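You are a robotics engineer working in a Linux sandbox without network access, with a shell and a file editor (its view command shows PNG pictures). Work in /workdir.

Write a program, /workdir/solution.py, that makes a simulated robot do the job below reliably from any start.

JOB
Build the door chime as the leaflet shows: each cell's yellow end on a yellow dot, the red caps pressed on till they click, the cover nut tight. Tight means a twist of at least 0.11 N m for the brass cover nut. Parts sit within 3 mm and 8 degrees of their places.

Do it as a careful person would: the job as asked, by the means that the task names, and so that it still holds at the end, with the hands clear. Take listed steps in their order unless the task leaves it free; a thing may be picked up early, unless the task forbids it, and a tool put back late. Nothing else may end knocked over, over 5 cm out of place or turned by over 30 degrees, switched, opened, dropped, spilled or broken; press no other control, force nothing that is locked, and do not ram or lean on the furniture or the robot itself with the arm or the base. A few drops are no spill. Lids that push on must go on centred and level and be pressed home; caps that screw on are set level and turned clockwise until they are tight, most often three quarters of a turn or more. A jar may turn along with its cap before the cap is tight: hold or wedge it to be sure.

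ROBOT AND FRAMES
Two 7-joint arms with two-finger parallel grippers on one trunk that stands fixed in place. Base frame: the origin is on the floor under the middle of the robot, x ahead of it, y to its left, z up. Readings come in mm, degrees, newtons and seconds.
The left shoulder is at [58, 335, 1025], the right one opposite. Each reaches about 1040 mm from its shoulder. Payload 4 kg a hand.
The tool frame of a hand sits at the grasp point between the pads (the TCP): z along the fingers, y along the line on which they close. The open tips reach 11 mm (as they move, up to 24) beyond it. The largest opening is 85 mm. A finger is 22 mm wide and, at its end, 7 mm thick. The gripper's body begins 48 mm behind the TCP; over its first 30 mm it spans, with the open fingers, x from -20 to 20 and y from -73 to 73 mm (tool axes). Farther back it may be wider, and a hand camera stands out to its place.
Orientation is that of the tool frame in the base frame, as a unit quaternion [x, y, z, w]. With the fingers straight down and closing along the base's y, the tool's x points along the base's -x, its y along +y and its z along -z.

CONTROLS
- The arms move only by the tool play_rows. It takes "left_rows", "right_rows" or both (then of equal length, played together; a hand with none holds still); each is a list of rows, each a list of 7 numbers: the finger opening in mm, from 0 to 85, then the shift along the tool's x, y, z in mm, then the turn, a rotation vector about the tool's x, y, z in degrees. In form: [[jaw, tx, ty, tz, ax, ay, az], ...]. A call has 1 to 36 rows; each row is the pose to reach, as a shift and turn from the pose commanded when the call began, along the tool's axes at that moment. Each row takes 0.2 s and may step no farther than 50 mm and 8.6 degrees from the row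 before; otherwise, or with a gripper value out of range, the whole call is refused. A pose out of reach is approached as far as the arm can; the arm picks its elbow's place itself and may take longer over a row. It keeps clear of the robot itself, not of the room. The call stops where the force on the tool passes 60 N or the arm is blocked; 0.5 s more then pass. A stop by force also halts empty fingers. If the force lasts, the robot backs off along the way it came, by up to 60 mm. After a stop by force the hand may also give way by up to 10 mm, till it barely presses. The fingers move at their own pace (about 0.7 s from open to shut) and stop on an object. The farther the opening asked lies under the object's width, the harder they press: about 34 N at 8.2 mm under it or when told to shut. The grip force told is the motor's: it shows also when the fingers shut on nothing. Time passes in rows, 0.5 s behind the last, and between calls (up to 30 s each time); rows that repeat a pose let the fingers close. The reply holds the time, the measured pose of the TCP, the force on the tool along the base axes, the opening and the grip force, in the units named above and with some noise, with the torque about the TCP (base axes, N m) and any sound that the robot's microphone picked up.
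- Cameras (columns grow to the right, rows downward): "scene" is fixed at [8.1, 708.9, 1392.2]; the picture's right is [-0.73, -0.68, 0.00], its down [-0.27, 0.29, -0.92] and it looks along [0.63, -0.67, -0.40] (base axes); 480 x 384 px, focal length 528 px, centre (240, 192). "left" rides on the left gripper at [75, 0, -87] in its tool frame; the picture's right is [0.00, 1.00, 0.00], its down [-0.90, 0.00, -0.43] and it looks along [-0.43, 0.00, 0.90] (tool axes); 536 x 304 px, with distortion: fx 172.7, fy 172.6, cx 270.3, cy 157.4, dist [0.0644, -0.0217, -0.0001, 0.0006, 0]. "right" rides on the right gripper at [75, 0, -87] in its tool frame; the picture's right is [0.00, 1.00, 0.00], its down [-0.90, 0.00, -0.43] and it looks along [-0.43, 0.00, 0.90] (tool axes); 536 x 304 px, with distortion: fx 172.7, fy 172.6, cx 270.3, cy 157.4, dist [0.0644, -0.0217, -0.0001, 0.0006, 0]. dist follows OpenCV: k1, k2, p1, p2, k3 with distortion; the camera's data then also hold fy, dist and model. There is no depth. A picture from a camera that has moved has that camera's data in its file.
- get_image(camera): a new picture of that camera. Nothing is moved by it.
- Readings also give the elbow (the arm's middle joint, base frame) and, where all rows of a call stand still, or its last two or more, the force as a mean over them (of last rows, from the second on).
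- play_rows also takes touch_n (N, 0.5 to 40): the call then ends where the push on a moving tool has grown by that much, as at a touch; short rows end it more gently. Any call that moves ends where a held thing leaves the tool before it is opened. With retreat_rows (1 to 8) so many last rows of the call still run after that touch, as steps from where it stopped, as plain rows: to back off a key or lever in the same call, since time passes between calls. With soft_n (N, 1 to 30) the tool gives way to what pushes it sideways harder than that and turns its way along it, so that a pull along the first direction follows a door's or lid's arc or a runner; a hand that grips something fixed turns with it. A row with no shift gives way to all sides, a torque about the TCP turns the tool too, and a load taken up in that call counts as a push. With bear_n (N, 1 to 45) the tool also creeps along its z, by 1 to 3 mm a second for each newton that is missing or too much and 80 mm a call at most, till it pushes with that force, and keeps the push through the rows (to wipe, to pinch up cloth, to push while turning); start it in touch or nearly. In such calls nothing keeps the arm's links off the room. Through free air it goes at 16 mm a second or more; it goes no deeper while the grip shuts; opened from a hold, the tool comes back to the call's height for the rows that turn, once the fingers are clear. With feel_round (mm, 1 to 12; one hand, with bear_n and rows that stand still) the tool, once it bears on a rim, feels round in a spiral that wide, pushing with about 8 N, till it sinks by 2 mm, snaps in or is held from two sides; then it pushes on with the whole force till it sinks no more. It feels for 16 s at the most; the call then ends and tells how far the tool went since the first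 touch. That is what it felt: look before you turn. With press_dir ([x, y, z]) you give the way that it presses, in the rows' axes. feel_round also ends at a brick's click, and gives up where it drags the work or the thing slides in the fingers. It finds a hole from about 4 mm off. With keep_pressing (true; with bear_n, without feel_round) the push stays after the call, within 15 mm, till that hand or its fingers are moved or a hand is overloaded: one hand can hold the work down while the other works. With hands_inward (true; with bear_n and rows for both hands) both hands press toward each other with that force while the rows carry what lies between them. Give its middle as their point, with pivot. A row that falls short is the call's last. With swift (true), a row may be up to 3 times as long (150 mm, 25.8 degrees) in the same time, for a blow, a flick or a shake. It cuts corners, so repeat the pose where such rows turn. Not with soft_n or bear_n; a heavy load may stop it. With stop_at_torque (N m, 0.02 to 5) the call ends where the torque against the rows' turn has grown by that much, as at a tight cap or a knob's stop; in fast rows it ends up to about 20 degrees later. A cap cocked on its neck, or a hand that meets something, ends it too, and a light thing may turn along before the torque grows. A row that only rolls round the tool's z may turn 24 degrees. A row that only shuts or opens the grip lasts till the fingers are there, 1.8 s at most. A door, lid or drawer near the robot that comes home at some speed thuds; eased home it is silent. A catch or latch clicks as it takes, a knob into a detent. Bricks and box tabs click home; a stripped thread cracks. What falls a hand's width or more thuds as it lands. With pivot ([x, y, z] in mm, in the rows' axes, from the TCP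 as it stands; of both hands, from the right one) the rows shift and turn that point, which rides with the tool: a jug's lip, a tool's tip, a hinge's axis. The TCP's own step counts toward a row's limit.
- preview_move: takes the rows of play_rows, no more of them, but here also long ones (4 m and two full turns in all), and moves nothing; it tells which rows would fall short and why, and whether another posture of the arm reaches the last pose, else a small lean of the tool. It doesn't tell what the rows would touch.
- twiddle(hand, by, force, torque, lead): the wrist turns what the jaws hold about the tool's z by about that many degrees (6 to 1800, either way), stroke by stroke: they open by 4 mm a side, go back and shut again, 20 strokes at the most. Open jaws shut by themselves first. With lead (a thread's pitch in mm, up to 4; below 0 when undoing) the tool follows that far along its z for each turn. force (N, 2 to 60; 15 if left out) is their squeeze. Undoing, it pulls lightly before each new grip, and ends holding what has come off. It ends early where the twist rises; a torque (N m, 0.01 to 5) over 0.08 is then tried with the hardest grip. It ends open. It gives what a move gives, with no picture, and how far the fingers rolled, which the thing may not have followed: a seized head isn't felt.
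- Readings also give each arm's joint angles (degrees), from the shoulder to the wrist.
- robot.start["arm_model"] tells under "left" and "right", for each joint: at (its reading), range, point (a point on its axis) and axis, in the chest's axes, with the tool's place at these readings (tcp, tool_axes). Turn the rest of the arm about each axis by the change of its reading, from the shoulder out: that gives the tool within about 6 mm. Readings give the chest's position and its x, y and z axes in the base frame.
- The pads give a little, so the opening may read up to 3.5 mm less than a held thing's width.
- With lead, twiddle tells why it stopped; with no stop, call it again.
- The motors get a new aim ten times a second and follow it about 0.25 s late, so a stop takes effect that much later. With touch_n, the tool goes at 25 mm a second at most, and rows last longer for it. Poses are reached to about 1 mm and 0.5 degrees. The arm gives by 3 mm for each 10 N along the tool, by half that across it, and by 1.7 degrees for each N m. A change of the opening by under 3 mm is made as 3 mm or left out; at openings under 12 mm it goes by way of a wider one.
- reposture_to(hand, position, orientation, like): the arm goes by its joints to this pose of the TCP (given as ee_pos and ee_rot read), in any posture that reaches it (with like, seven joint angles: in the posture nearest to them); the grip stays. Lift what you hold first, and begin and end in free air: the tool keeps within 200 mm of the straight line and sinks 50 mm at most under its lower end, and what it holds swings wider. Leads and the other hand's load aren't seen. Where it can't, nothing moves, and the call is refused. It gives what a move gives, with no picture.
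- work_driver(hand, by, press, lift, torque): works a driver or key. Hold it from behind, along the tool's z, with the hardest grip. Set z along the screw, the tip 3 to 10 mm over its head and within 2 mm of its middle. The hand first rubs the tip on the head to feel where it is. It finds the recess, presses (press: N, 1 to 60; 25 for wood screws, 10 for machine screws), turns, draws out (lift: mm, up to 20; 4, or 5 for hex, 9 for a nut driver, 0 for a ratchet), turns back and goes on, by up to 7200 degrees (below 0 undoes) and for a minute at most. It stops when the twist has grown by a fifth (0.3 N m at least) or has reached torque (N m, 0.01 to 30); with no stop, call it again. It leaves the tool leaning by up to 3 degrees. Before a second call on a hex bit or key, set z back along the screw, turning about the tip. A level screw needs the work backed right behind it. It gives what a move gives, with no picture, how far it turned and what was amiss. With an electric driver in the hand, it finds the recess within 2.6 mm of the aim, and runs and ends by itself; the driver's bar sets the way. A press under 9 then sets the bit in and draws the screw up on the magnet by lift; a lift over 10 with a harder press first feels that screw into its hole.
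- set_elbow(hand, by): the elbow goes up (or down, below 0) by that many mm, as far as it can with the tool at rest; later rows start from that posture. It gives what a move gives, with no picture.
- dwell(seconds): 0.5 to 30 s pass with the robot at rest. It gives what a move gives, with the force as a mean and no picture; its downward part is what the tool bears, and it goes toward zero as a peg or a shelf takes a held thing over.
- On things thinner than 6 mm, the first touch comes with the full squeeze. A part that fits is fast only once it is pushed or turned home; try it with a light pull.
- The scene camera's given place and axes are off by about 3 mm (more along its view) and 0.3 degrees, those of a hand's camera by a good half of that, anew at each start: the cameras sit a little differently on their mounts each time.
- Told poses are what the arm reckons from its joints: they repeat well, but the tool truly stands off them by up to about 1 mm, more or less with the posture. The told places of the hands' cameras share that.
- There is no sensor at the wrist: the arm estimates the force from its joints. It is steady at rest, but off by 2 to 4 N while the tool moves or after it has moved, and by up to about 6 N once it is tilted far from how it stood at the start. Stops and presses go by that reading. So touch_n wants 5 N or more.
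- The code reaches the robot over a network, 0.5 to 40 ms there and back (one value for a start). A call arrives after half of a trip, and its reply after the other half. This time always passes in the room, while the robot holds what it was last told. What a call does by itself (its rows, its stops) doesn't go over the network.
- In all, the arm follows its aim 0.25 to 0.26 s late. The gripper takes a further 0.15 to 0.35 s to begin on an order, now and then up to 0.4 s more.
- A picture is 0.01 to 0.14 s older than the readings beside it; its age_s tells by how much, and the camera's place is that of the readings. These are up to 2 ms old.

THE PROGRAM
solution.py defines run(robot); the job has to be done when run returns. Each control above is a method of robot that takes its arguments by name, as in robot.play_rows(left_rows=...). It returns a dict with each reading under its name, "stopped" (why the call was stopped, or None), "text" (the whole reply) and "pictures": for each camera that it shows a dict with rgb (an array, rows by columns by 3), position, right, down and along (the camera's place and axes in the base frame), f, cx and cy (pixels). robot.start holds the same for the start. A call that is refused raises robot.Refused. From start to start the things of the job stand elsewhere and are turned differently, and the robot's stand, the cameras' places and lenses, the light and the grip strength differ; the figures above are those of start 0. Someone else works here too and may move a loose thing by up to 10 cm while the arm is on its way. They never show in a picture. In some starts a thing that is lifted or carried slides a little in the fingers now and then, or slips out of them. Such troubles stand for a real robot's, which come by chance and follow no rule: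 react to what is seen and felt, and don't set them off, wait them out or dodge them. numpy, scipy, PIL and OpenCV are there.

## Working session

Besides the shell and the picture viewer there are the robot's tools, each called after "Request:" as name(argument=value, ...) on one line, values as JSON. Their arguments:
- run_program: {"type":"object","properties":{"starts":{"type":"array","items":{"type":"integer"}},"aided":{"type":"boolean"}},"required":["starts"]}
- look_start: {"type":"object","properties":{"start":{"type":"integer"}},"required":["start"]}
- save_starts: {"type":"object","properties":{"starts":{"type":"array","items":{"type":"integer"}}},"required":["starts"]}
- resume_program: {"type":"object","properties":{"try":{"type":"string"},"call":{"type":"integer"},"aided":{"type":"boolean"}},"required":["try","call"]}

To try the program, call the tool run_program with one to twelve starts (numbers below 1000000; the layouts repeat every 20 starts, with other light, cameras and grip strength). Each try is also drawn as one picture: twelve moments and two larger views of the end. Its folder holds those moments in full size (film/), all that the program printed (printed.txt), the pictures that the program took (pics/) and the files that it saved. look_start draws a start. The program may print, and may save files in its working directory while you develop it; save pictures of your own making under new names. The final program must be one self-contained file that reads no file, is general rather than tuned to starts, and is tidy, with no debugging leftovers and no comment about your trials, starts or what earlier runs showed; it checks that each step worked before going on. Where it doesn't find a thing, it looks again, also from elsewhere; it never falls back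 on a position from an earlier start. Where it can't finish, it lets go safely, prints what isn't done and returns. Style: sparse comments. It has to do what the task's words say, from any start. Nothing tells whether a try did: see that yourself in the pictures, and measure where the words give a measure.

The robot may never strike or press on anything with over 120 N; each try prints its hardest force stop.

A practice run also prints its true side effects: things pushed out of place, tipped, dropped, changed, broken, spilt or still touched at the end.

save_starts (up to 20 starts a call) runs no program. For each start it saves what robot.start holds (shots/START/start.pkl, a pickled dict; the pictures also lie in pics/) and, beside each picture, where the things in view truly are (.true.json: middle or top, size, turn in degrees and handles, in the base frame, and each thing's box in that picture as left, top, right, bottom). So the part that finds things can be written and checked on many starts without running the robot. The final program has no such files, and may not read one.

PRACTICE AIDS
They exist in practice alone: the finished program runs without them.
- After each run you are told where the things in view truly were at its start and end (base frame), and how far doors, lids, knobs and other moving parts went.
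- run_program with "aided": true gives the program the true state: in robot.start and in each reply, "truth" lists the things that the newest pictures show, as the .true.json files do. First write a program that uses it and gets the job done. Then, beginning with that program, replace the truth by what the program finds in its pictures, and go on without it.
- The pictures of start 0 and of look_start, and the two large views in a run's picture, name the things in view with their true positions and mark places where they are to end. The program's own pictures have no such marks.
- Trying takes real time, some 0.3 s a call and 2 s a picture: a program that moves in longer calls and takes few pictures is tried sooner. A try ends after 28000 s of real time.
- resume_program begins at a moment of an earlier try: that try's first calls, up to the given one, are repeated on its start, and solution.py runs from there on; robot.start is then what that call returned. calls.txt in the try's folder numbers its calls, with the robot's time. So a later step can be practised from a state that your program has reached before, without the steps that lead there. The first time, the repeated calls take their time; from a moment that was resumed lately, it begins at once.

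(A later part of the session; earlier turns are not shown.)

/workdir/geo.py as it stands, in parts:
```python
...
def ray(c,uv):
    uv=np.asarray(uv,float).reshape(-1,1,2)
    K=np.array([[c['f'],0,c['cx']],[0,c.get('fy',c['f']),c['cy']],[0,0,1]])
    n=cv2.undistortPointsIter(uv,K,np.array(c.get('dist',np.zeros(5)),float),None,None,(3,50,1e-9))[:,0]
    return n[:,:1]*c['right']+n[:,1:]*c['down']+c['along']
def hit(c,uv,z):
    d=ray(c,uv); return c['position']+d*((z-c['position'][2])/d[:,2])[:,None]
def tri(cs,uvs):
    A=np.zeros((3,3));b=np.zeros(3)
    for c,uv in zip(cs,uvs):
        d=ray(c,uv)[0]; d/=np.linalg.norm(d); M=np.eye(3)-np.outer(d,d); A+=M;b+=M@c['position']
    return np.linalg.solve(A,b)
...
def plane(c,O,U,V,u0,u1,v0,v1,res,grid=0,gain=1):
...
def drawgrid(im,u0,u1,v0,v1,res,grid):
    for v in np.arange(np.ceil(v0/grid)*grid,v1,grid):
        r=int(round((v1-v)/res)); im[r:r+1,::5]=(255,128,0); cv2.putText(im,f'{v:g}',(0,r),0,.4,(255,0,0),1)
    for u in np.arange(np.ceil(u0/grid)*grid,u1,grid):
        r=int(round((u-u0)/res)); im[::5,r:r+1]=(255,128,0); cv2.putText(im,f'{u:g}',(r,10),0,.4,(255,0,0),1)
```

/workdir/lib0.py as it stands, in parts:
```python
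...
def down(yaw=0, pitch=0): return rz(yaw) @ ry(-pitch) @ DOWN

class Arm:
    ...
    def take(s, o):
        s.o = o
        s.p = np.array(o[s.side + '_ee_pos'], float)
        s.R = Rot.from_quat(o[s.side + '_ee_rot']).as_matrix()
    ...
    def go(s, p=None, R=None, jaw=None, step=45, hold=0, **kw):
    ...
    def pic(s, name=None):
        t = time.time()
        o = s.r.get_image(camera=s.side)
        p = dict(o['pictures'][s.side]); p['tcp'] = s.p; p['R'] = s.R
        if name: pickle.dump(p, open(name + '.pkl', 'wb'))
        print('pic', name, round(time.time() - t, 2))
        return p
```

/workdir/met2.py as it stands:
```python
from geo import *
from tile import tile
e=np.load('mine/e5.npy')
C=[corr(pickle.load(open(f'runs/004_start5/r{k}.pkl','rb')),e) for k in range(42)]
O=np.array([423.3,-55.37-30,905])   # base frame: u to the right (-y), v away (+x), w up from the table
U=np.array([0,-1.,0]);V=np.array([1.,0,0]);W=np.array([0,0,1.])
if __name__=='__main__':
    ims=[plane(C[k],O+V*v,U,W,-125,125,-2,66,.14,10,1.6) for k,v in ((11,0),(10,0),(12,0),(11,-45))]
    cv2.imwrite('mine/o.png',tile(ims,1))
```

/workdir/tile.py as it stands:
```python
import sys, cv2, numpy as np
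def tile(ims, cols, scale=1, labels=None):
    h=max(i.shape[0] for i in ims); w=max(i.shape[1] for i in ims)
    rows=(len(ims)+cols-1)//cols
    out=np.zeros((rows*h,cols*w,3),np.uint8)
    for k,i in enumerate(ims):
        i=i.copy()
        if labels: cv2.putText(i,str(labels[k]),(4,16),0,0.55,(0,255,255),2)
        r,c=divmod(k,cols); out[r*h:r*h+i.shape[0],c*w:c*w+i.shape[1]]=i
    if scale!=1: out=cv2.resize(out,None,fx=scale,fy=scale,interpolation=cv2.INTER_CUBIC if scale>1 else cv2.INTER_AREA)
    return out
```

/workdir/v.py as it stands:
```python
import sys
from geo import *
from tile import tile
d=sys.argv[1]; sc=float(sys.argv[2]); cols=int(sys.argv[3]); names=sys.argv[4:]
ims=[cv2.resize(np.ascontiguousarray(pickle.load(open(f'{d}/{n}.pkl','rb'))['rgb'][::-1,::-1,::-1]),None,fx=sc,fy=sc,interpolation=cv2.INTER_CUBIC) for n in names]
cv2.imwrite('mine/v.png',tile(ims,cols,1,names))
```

View /workdir/mine/o.png

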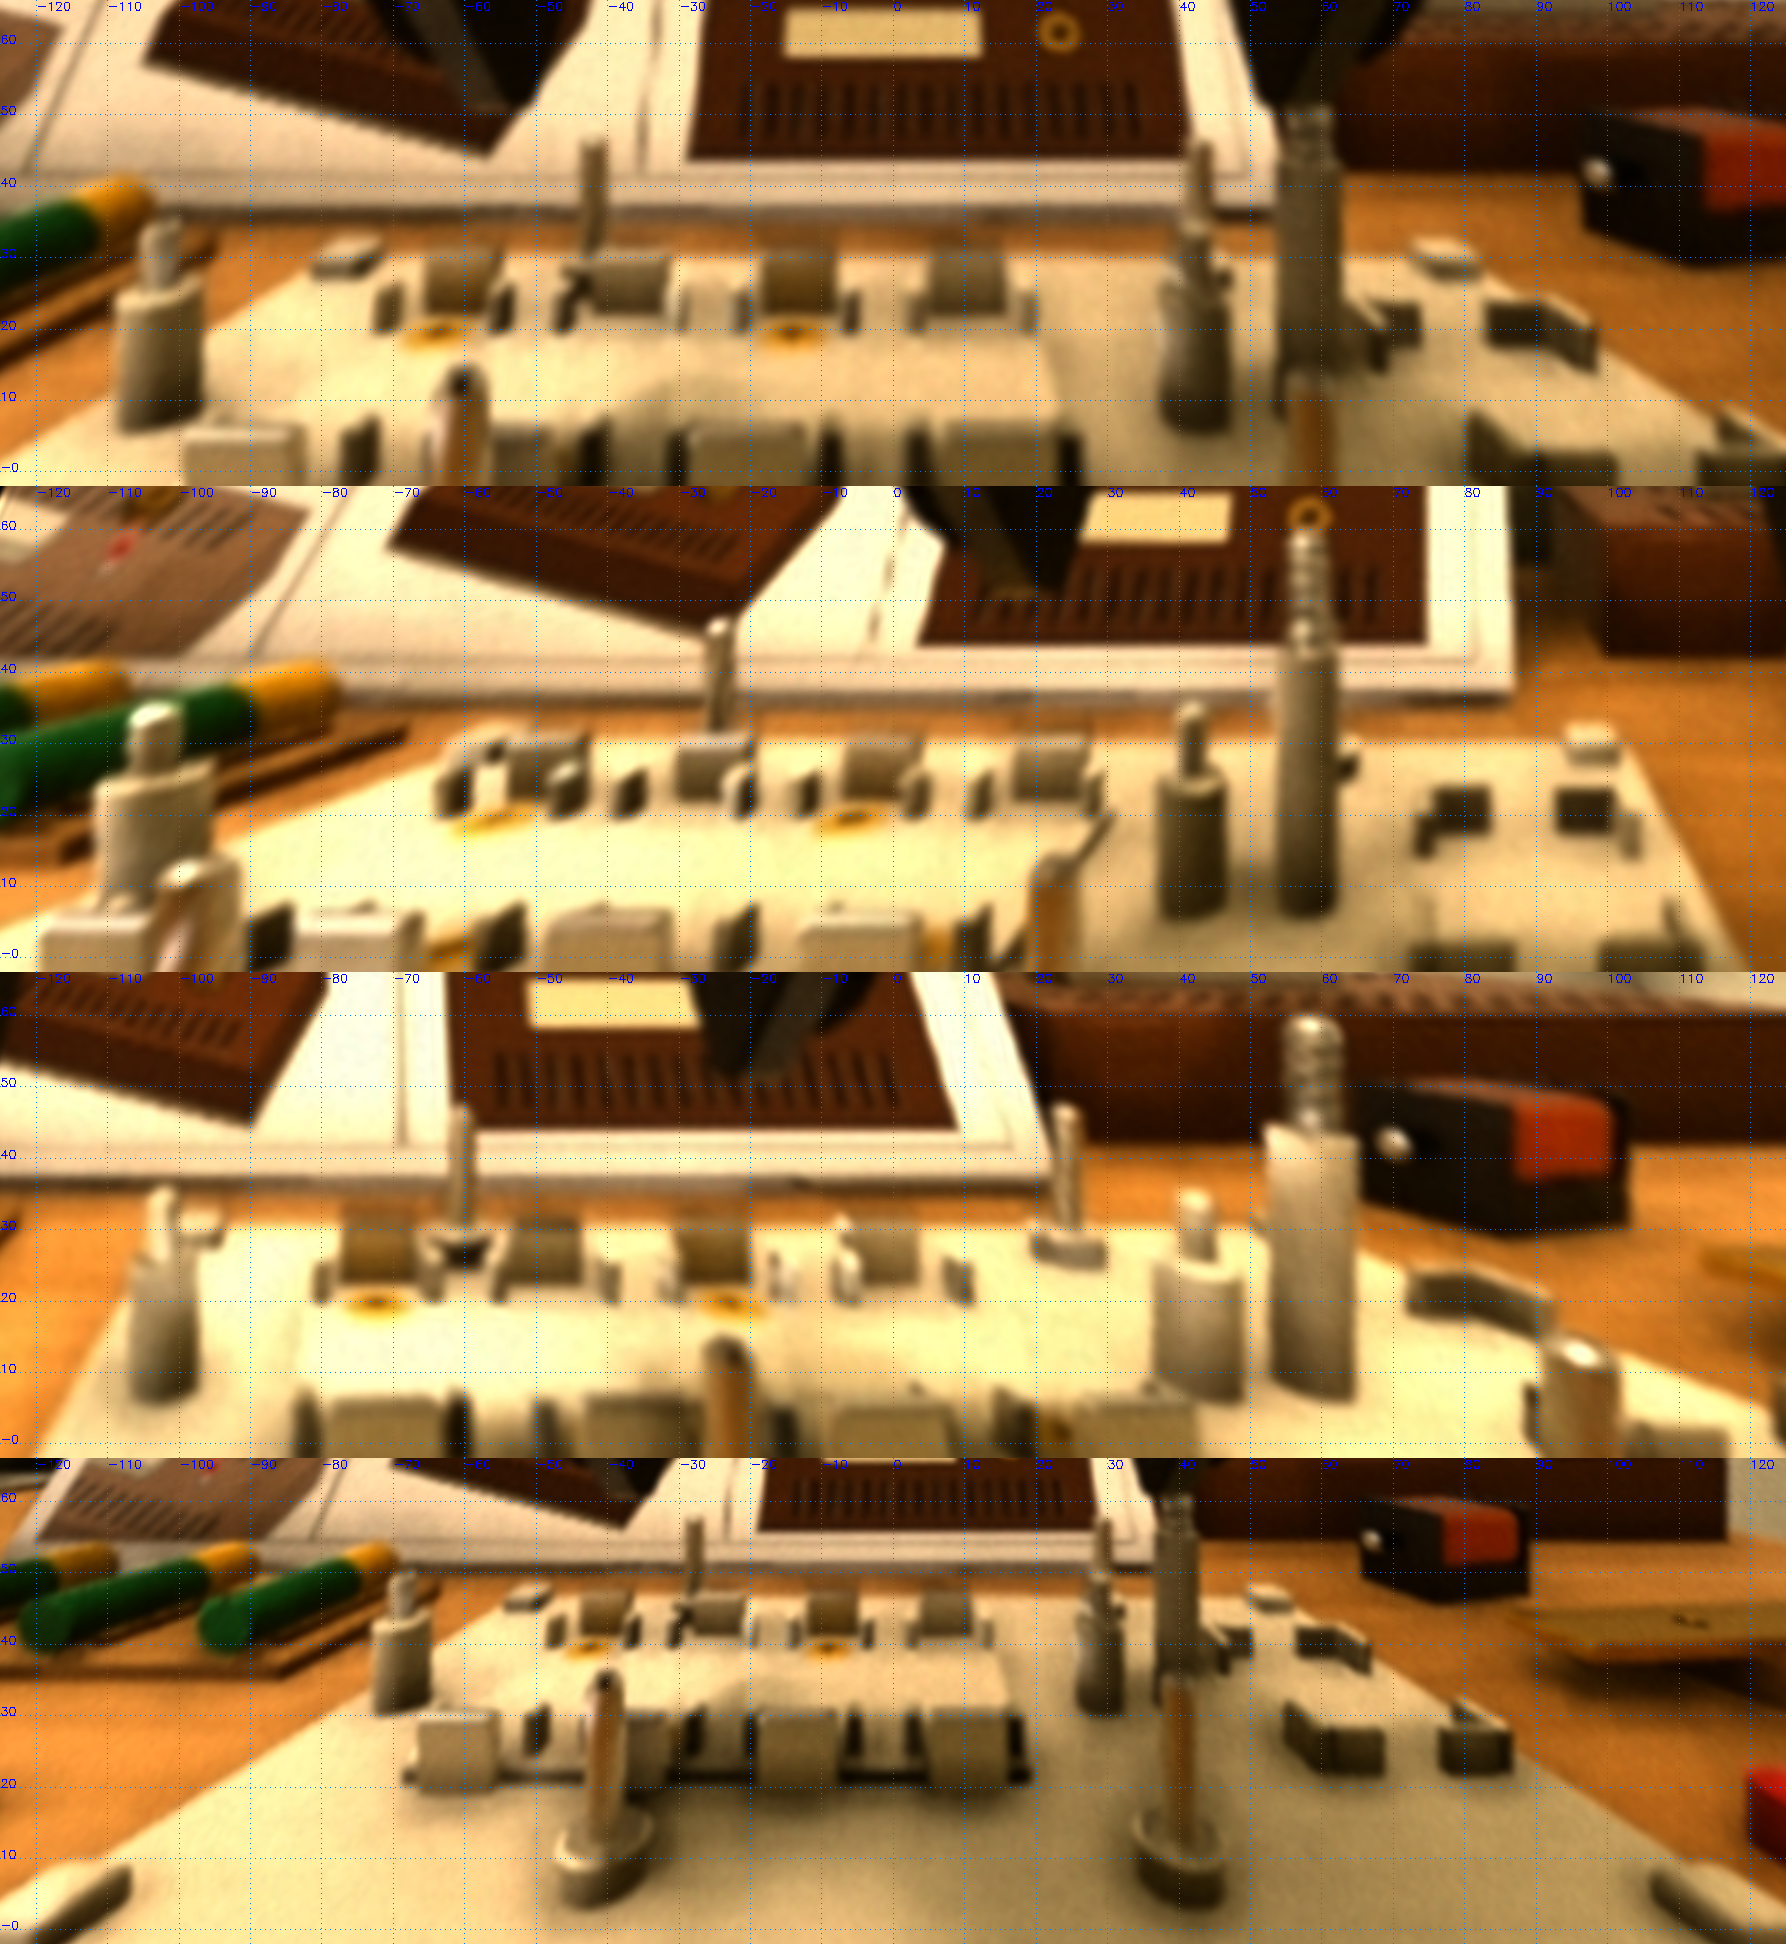

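```bash
cd /workdir; cat > met3.py <<'E'
from met2 import *
ks=[1,2,3,4,5,6,13,14,15,16,18,19,20,21,22,23]
def stack(w,u0,u1,v0,v1,res,ks=ks):
    S=np.array([plane(C[k],O+W*w,U,V,u0,u1,v0,v1,res).astype(np.float32) for k in ks])
    S[S.max(-1)<60]=np.nan
    im=np.nan_to_num(np.nanmean(S,0)); im=np.clip((im-110)*1.9,0,255).astype(np.uint8)
    drawgrid(im,u0,u1,v0,v1,res,10); return im
if __name__=='__main__':
    cv2.imwrite('mine/o.png',tile([stack(w,-125,125,-70,70,.14) for w in (7,15)],1))
E
python3 met3.py 2>/dev/null
```

```text
(no output)
```

View /workdir/mine/o.png

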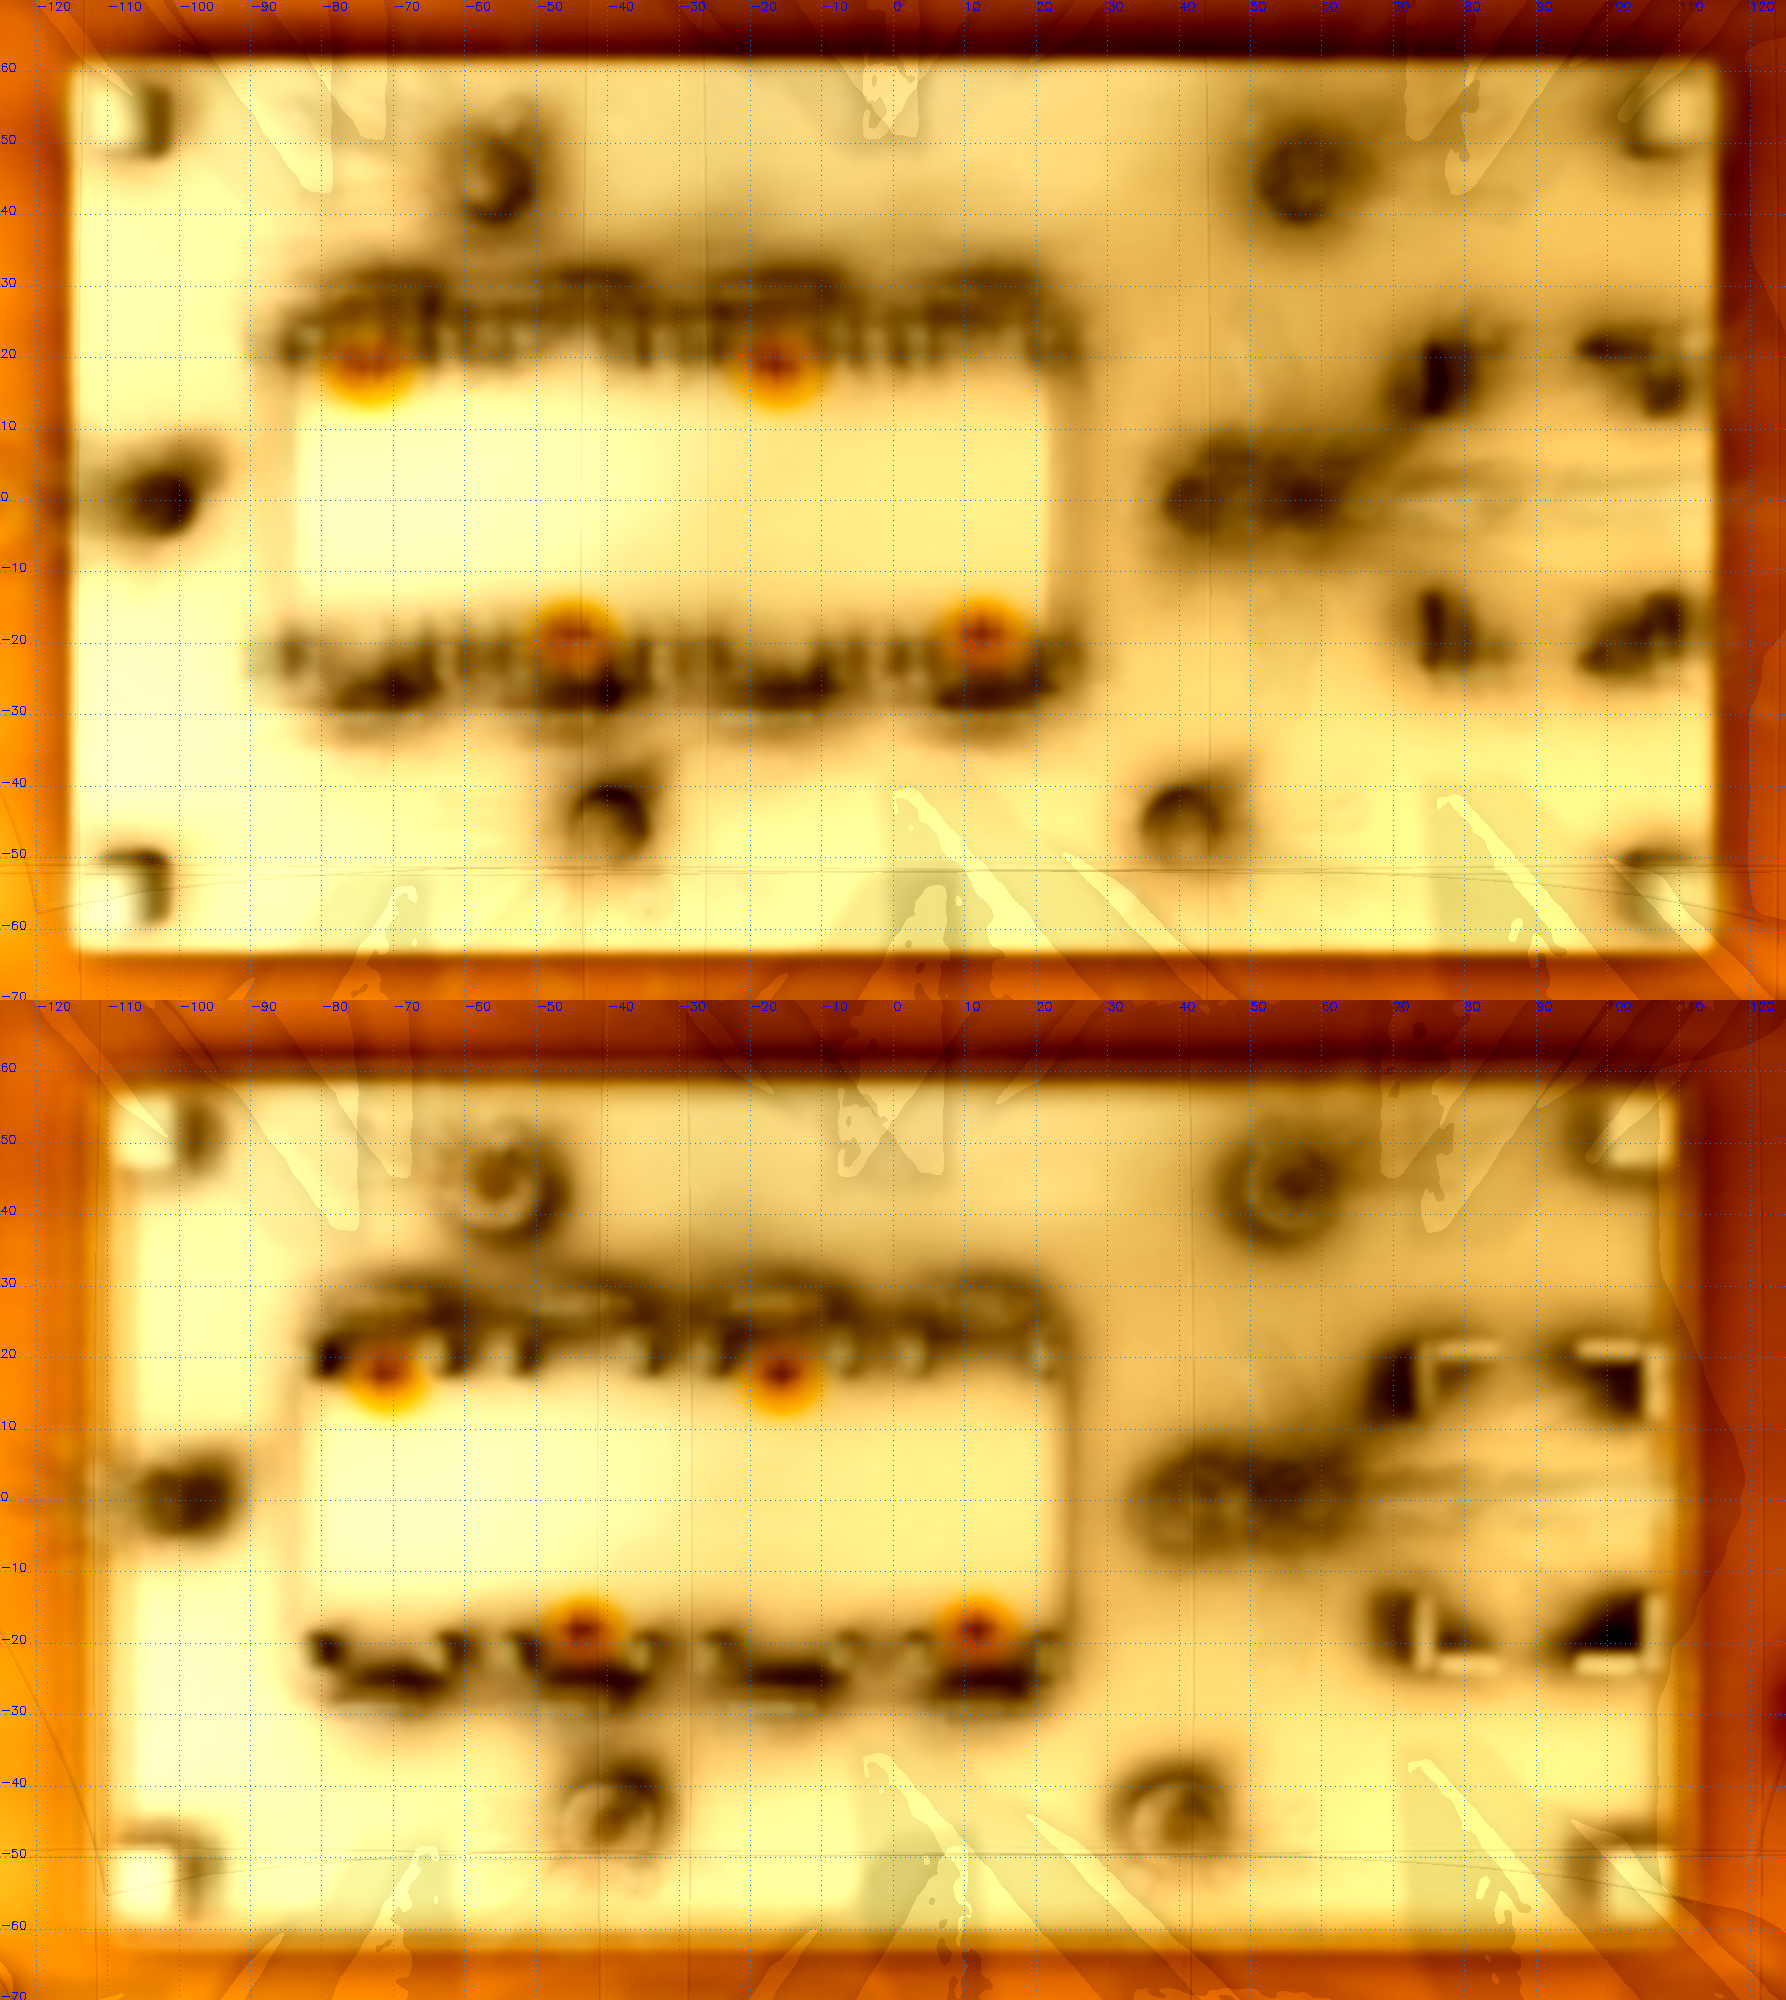

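```bash
cd /workdir; cat > met4.py <<'E'
from met2 import *
def fr(x,y,yaw):
    a=np.radians(yaw); return np.array([x,y,905.]),np.array([np.cos(a),np.sin(a),0]),np.array([-np.sin(a),np.cos(a),0])
o,u,v=fr(633,-325,-90)
a=[plane(C[35],o+W*41.5,u,v,-125,125,-70,70,.28,10),plane(C[36],o+W*41.5,u,v,-125,125,-70,70,.28,10),plane(C[35],o+W*51.5,u,v,-125,125,-70,70,.28,10),plane(C[36],o+W*51.5,u,v,-125,125,-70,70,.28,10)]
o,u,v=fr(401,-338,-85)
a+=[plane(C[k],o+W*16.7,u,v,-125,125,-70,70,.28,10) for k in (27,29)]
a+=[plane(C[k],o+W*21.7,u,v,-125,125,-70,70,.28,10) for k in (26,40)]
cv2.imwrite('mine/o.png',tile(a,2))
o,u,v=fr(515,-272,-167+90)
a=[plane(C[k],o+W*30,u,v,-40,40,-30,30,.18,10) for k in (30,34,39,38)]
a+=[plane(C[32],o-v*14,u,W,-40,40,-10,50,.18,10)]
P=tri([C[33],C[28]],[[535-(1349-884)/1.65,303-(747-502)/1.65],[535-(1389-884)/1.65,303-197/1.65]]); print(P)
o=np.array([P[0],P[1],905])
a+=[plane(C[31],o+W*(P[2]-905),U,V,-40,40,-30,30,.18,10),plane(C[33],o,U,W,-40,40,-10,50,.18,10)]
a+=[plane(C[26],np.array([328,-148,915.7]),U,V,-40,40,-30,30,.18,10)]
cv2.imwrite('mine/o2.png',tile(a,4))
E
python3 met4.py
```

```text
[ 503.96986371 -431.81322948  920.40698388]
```

View /workdir/mine/o.png

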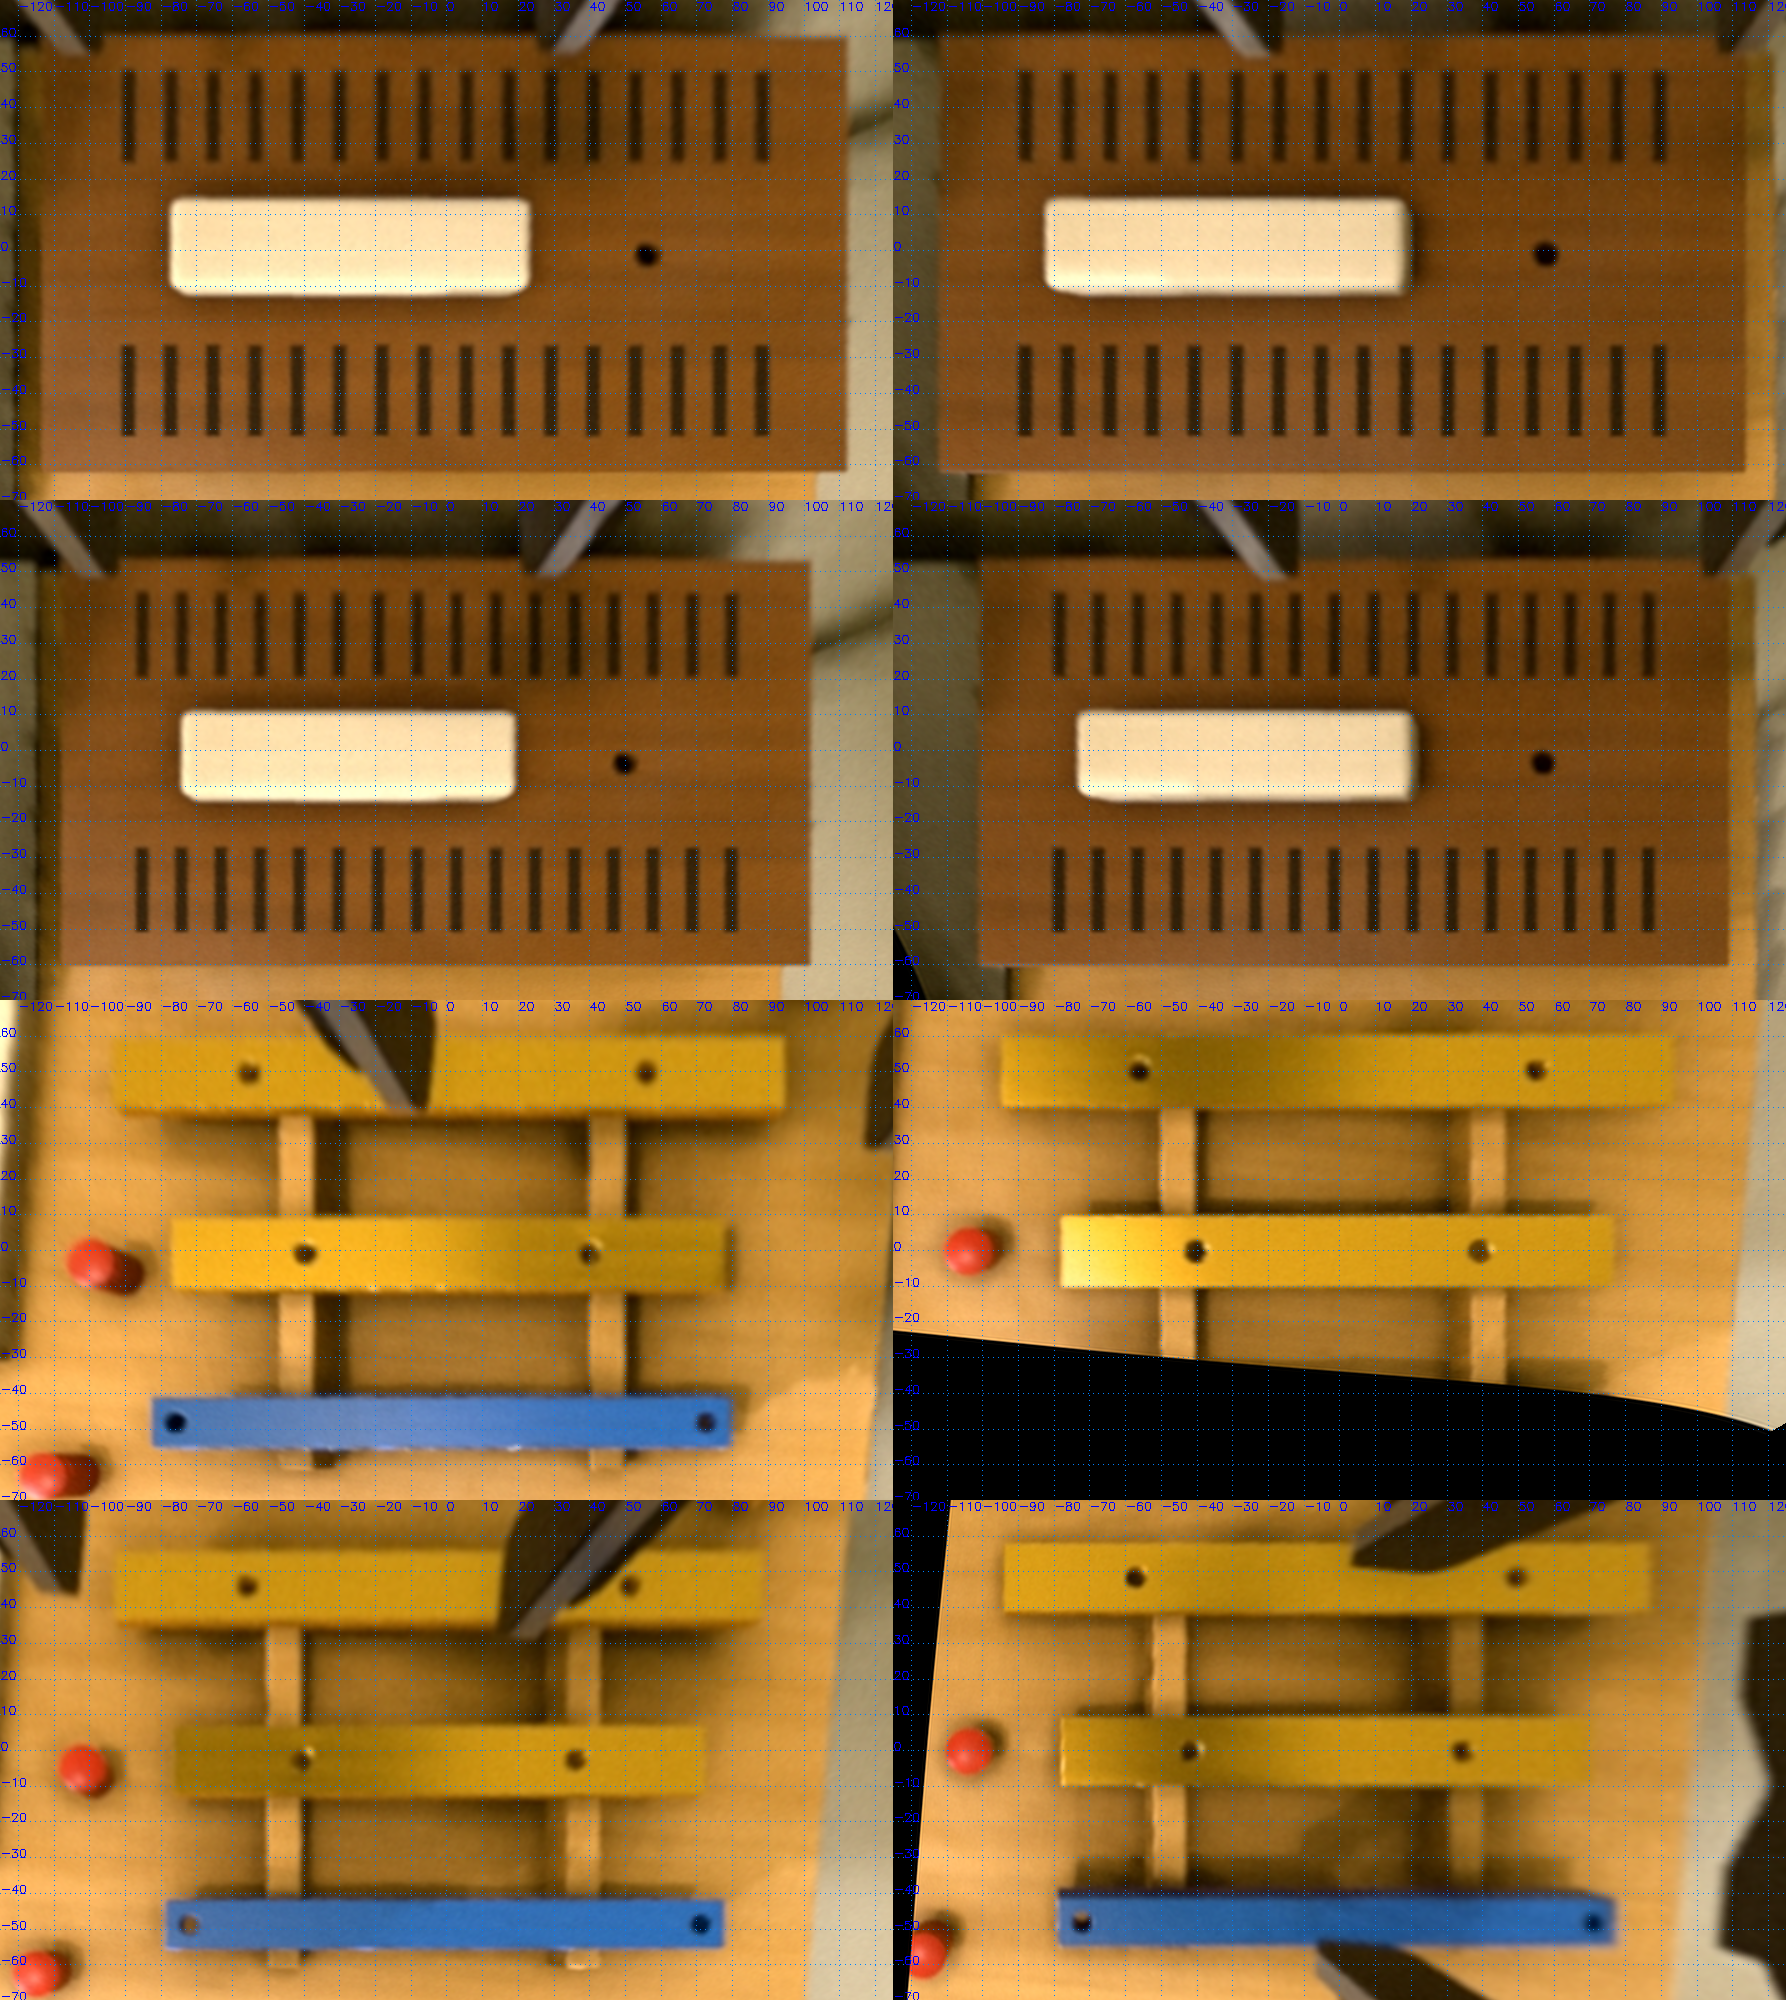

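View /workdir/mine/o2.png

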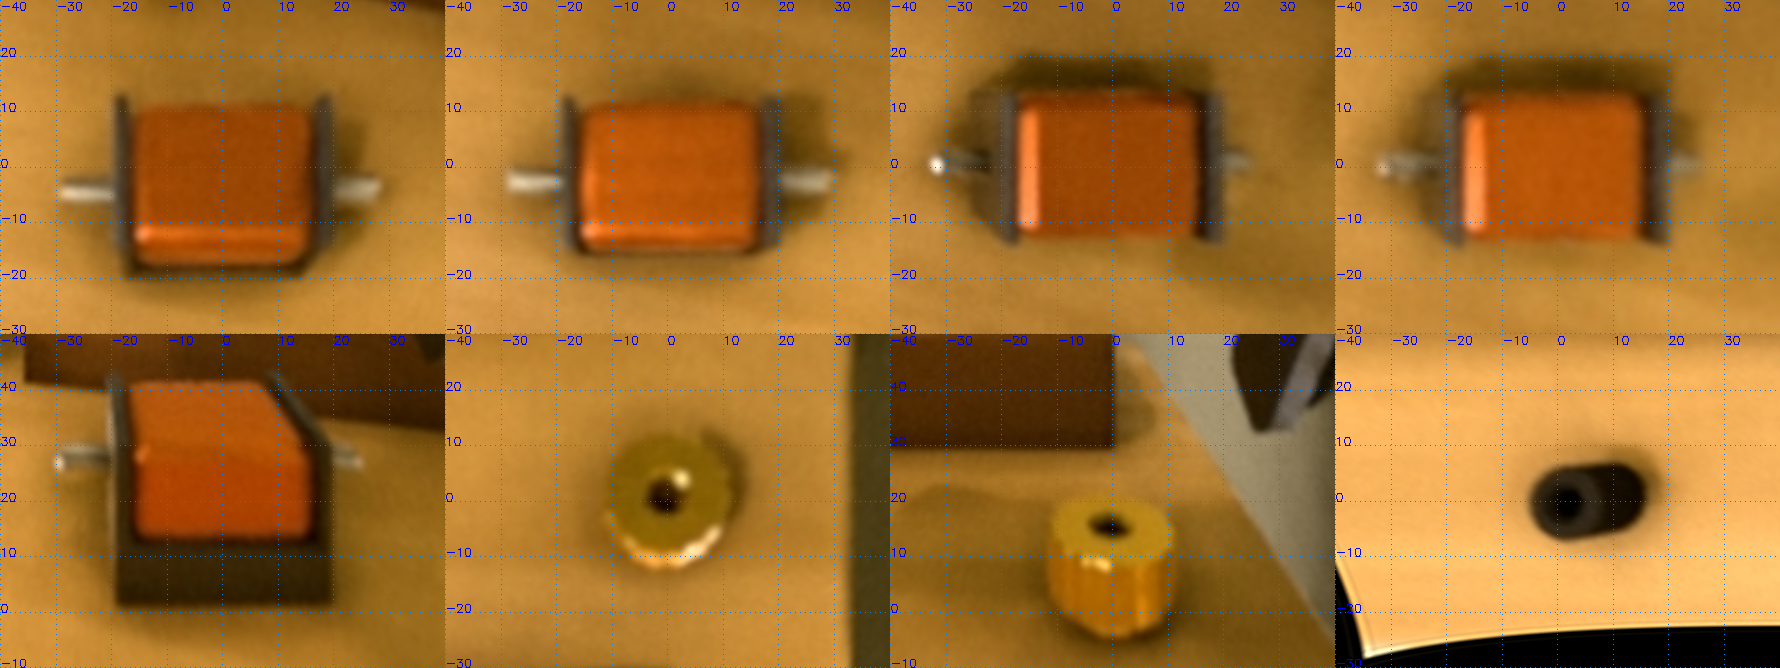

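```bash
cd /workdir
cat lib0.py > solution.py; cat >> solution.py <<'E'

def run(robot):
    L, R = Arm(robot, 'left'), Arm(robot, 'right')
    L.go([400, 300, 1150])
    R.go([440, -86, 1000], down(0), hold=2)
    for j in (85, 60, 40, 28, 20, 14, 0):
        R.go(jaw=j, hold=3); R.pic(f'j{j}')
    t = np.array([350, -86, 945.])
    R.go([350, -86, 1000]); R.go(t)
    for i in range(5):
        o = robot.play_rows(right_rows=[[0., *map(float, R.R.T @ (t - R.p)), 0, 0, 0]]); R.take(o); print('corr', R.p - t, o['time_s'])
    for i in range(3):
        o = robot.dwell(seconds=1); R.take(o); print('dwell', R.p - t, o['right_ft_force'])
    R.cp, R.cR = R.p.copy(), R.R.copy()
    for x, y in ((345, -86), (423, -55), (378, -85), (378, -45.4), (423, -143.3)):
        R.go([R.cp[0], R.cp[1], 995]); R.go([x, y, 995], hold=1)
        o = R.go([x, y, 920], step=5, touch_n=6); print(R.p, o['right_ft_force'])
        o = robot.dwell(seconds=1); R.take(o); print('rest', R.p, o['right_ft_force'])
        for i in range(3):
            R.go(R.cp - [0, 0, 1], hold=2); print('   ', R.p)
    R.go([R.cp[0], R.cp[1], 1000]); R.go([328, -148, 1000], jaw=30); R.go([328, -148, 932], hold=2); R.pic('g0')
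    for j in (14, 11, 8, 0):
        R.go(jaw=j, hold=2)
    R.pic('g1')
    R.go([328, -148, 980]); R.go([378.3, -125.4, 975], hold=3); R.pic('g2')
    o = R.go([378.3, -125.4, 936], step=3, touch_n=6); print(o['text']); R.pic('g3')
    R.go(jaw=22, hold=3); R.go([378.3, -125.4, 985]); R.pic('g4')
E
python3 -c "
from geo import *
c=pickle.load(open('shots/0/start.pkl','rb'))['pictures']['scene']
d=ray(c,[[312,60]])[0]
for x in (860,880,900): print(c['position']+d*(x-c['position'][0])/d[0])
print(hit(c,[[429,191]],905))
"
```

```text
[ 860.         -488.51838114 1145.08628184]
[ 880.         -516.63009334 1139.28480941]
[ 900.         -544.74180554 1133.48333698]
[[ 451.99546604 -404.93917883  905.        ]]
```

Request:
run_program(starts=[5])

```text
start 5: the program ran to its end; ended at 89 s after 78 calls; force stops 0; side effects: none; picture: runs/005_start5/film.png
truly, at the start (base frame, mm): rubber grommet middle [371.0, 249.0, 910.0], turned -113.0 degrees; green chime cell middle [476.0, 217.0, 917.0], turned -90.0 degrees; rubber grommet middle [328.0, -148.0, 910.0], turned 48.0 degrees; green chime cell middle [476.0, 172.0, 917.0], turned -90.0 degrees; rubber grommet middle [397.0, 79.0, 910.0], turned -170.0 degrees; green chime cell middle [476.0, 127.0, 917.0], turned -90.0 degrees; rubber grommet middle [343.0, 62.0, 910.0], turned 178.0 degrees; green chime cell middle [476.0, 82.0, 917.0], turned -90.0 degrees; long tone bar middle [452.0, -333.0, 919.0], turned -85.0 degrees; short tone bar middle [401.0, -338.0, 919.0], turned -85.0 degrees; blue cell clamp middle [353.0, -342.0, 921.0], turned -85.0 degrees; striker coil middle [515.0, -272.0, 920.0], turned -167.0 degrees; brown chime cover middle [633.0, -325.0, 930.0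], turned -90.0 degrees; red push cap middle [379.0, 185.0, 911.0], turned 94.0 degrees; red push cap middle [337.0, 278.0, 911.0], turned 169.0 degrees; red push cap middle [327.0, -224.0, 911.0], turned 5.0 degrees
truly, at the end (base frame, mm): rubber grommet middle [371.0, 249.0, 910.0], turned -113.0 degrees; green chime cell middle [476.0, 217.0, 917.0], turned -90.0 degrees; rubber grommet middle [378.0, -125.0, 924.0], turned 50.0 degrees; green chime cell middle [476.0, 172.0, 917.0], turned -90.0 degrees; rubber grommet middle [397.0, 79.0, 910.0], turned -170.0 degrees; green chime cell middle [476.0, 127.0, 917.0], turned -90.0 degrees; rubber grommet middle [343.0, 62.0, 910.0], turned 178.0 degrees; green chime cell middle [476.0, 82.0, 917.0], turned -90.0 degrees; long tone bar middle [452.0, -333.0, 919.0], turned -85.0 degrees; short tone bar middle [401.0, -338.0, 919.0], turned -85.0 degrees; blue cell clamp middle [353.0, -342.0, 921.0], turned -85.0 degrees; striker coil middle [515.0, -272.0, 920.0], turned -167.0 degrees; brown chime cover middle [633.0, -325.0, 930.0], turned -90.0 degrees; red push cap middle [379.0, 185.0, 911.0], turned 94.0 degrees; red push cap middle [337.0, 278.0, 911.0], turned 169.0 degrees; red push cap middle [327.0, -224.0, 911.0], turned 5.0 degrees
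 -143.1  988.1]
right go [ 423.4 -143.2 1000. ] err [-0.4  0.1  0.2] [ 0.   -0.11  0.  ] F [0.8, 2.3, -0.3] op 0.0 32.5 None [] 0.63
right go [ 328. -148. 1000.] err [-0.6 -0.1 -0.2] [-0.11 -0.34  0.  ] F [0.0, 1.6, 0.3] op 29.9 0.0 None [] 0.78
right go [ 328. -148.  932.] err [-0.9  0.3 -0.1] [ 0.   -0.11  0.11] F [0.7, 1.1, 1.0] op 29.9 0.0 None [] 0.8
pic g0 0.52
right go [ 328. -148.  932.] err [-0.9  0.3 -0.1] [ 0.   -0.11  0.11] F [0.7, 1.0, 1.2] op 13.9 0.1 None [] 1.48
right go [ 328. -148.  932.] err [-0.8  0.4  0. ] [ 0.   -0.11  0.11] F [0.8, 1.3, 1.4] op 12.4 8.4 None [] 1.79
right go [ 328. -148.  932.] err [-0.9  0.4  0. ] [ 0.   -0.11  0.11] F [0.6, 1.2, 1.1] op 11.2 18.9 None [] 1.56
right go [ 328. -148.  932.] err [-0.9  0.3  0. ] [ 0.   -0.11  0.11] F [0.5, 1.1, 1.1] op 10.4 34.5 None [] 1.69
pic g1 0.5
right go [ 328. -148.  980.] err [-0.9 -0.1  0.1] [ 0.   -0.11  0.  ] F [-0.8, 1.2, -0.4] op 10.4 35.2 None [] 1.05
right go [ 378.3 -125.4  975. ] err [-0.5  0.3 -0.3] [ 0.   -0.11  0.11] F [-1.0, 2.4, -0.1] op 10.4 35.4 None [] 1.6
pic g2 0.4
right go [ 378.3 -125.4  936. ] err [-0.5  0.5 30.4] [ 0.   -0.11  0.11] F [0.6, 1.3, 1.8] op 13.6 42.9 stopped in row 5 (right hand): the force on the tool changed by as much as was asked; the commanded pose now lies on the row's line, as far along as the tool got [] 1.77
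time_s: 86.5
left_ee_pos: [400.5, 299.6, 1149.9]
left_ee_rot: [0.0, 1.0, -0.001, 0.0]
left_ft_force: [-0.1, 1.1, -2.1]
left_moment: [-0.14, 0.06, 0.07]
left_opening: 85.2
left_grasp_force: 0.0
left_joint angles: [-1.0, 4.0, -6.3, 83.3, 0.4, 92.7, 174.6]
left_elbow: [88.9, 336.0, 1445.0]
right_ee_pos: [377.8, -124.9, 966.4]
right_ee_rot: [-0.001, 1.0, 0.0, 0.001]
right_ft_force: [0.6, 1.3, 1.8]
right_moment: [-0.13, 0.23, -0.06]
right_opening: 13.6
right_grasp_force: 42.9
right_joint angles: [-9.0, 24.3, -57.4, 104.0, 22.7, 64.2, 123.8]
right_elbow: [225.1, -364.9, 1411.0]
right joints allow a turn about the tool's z of: [330.0, -100.0]
chest position: [0.0, 0.2, 1024.8]
chest axes: [[1.0, 0.0, 0.0], [0.0, 1.0, 0.0], [0.0, 0.0, 1.0]]
stopped in row 5 (right hand): the force on the tool changed by as much as was asked; the commanded pose now lies on the row's line, as far along as the tool got
pic g3 0.43
right go [ 377.8 -124.9  966.4] err [0. 0. 0.] [0. 0. 0.] F [0.5, 1.2, 1.8] op 21.9 0.0 None [] 1.35
right go [ 378.3 -125.4  985. ] err [-0.4 -0.5  0. ] [ 0.   -0.   -0.11] F [1.6, 0.9, 1.5] op 21.9 0.0 None [] 0.62
pic g4 0.49
```

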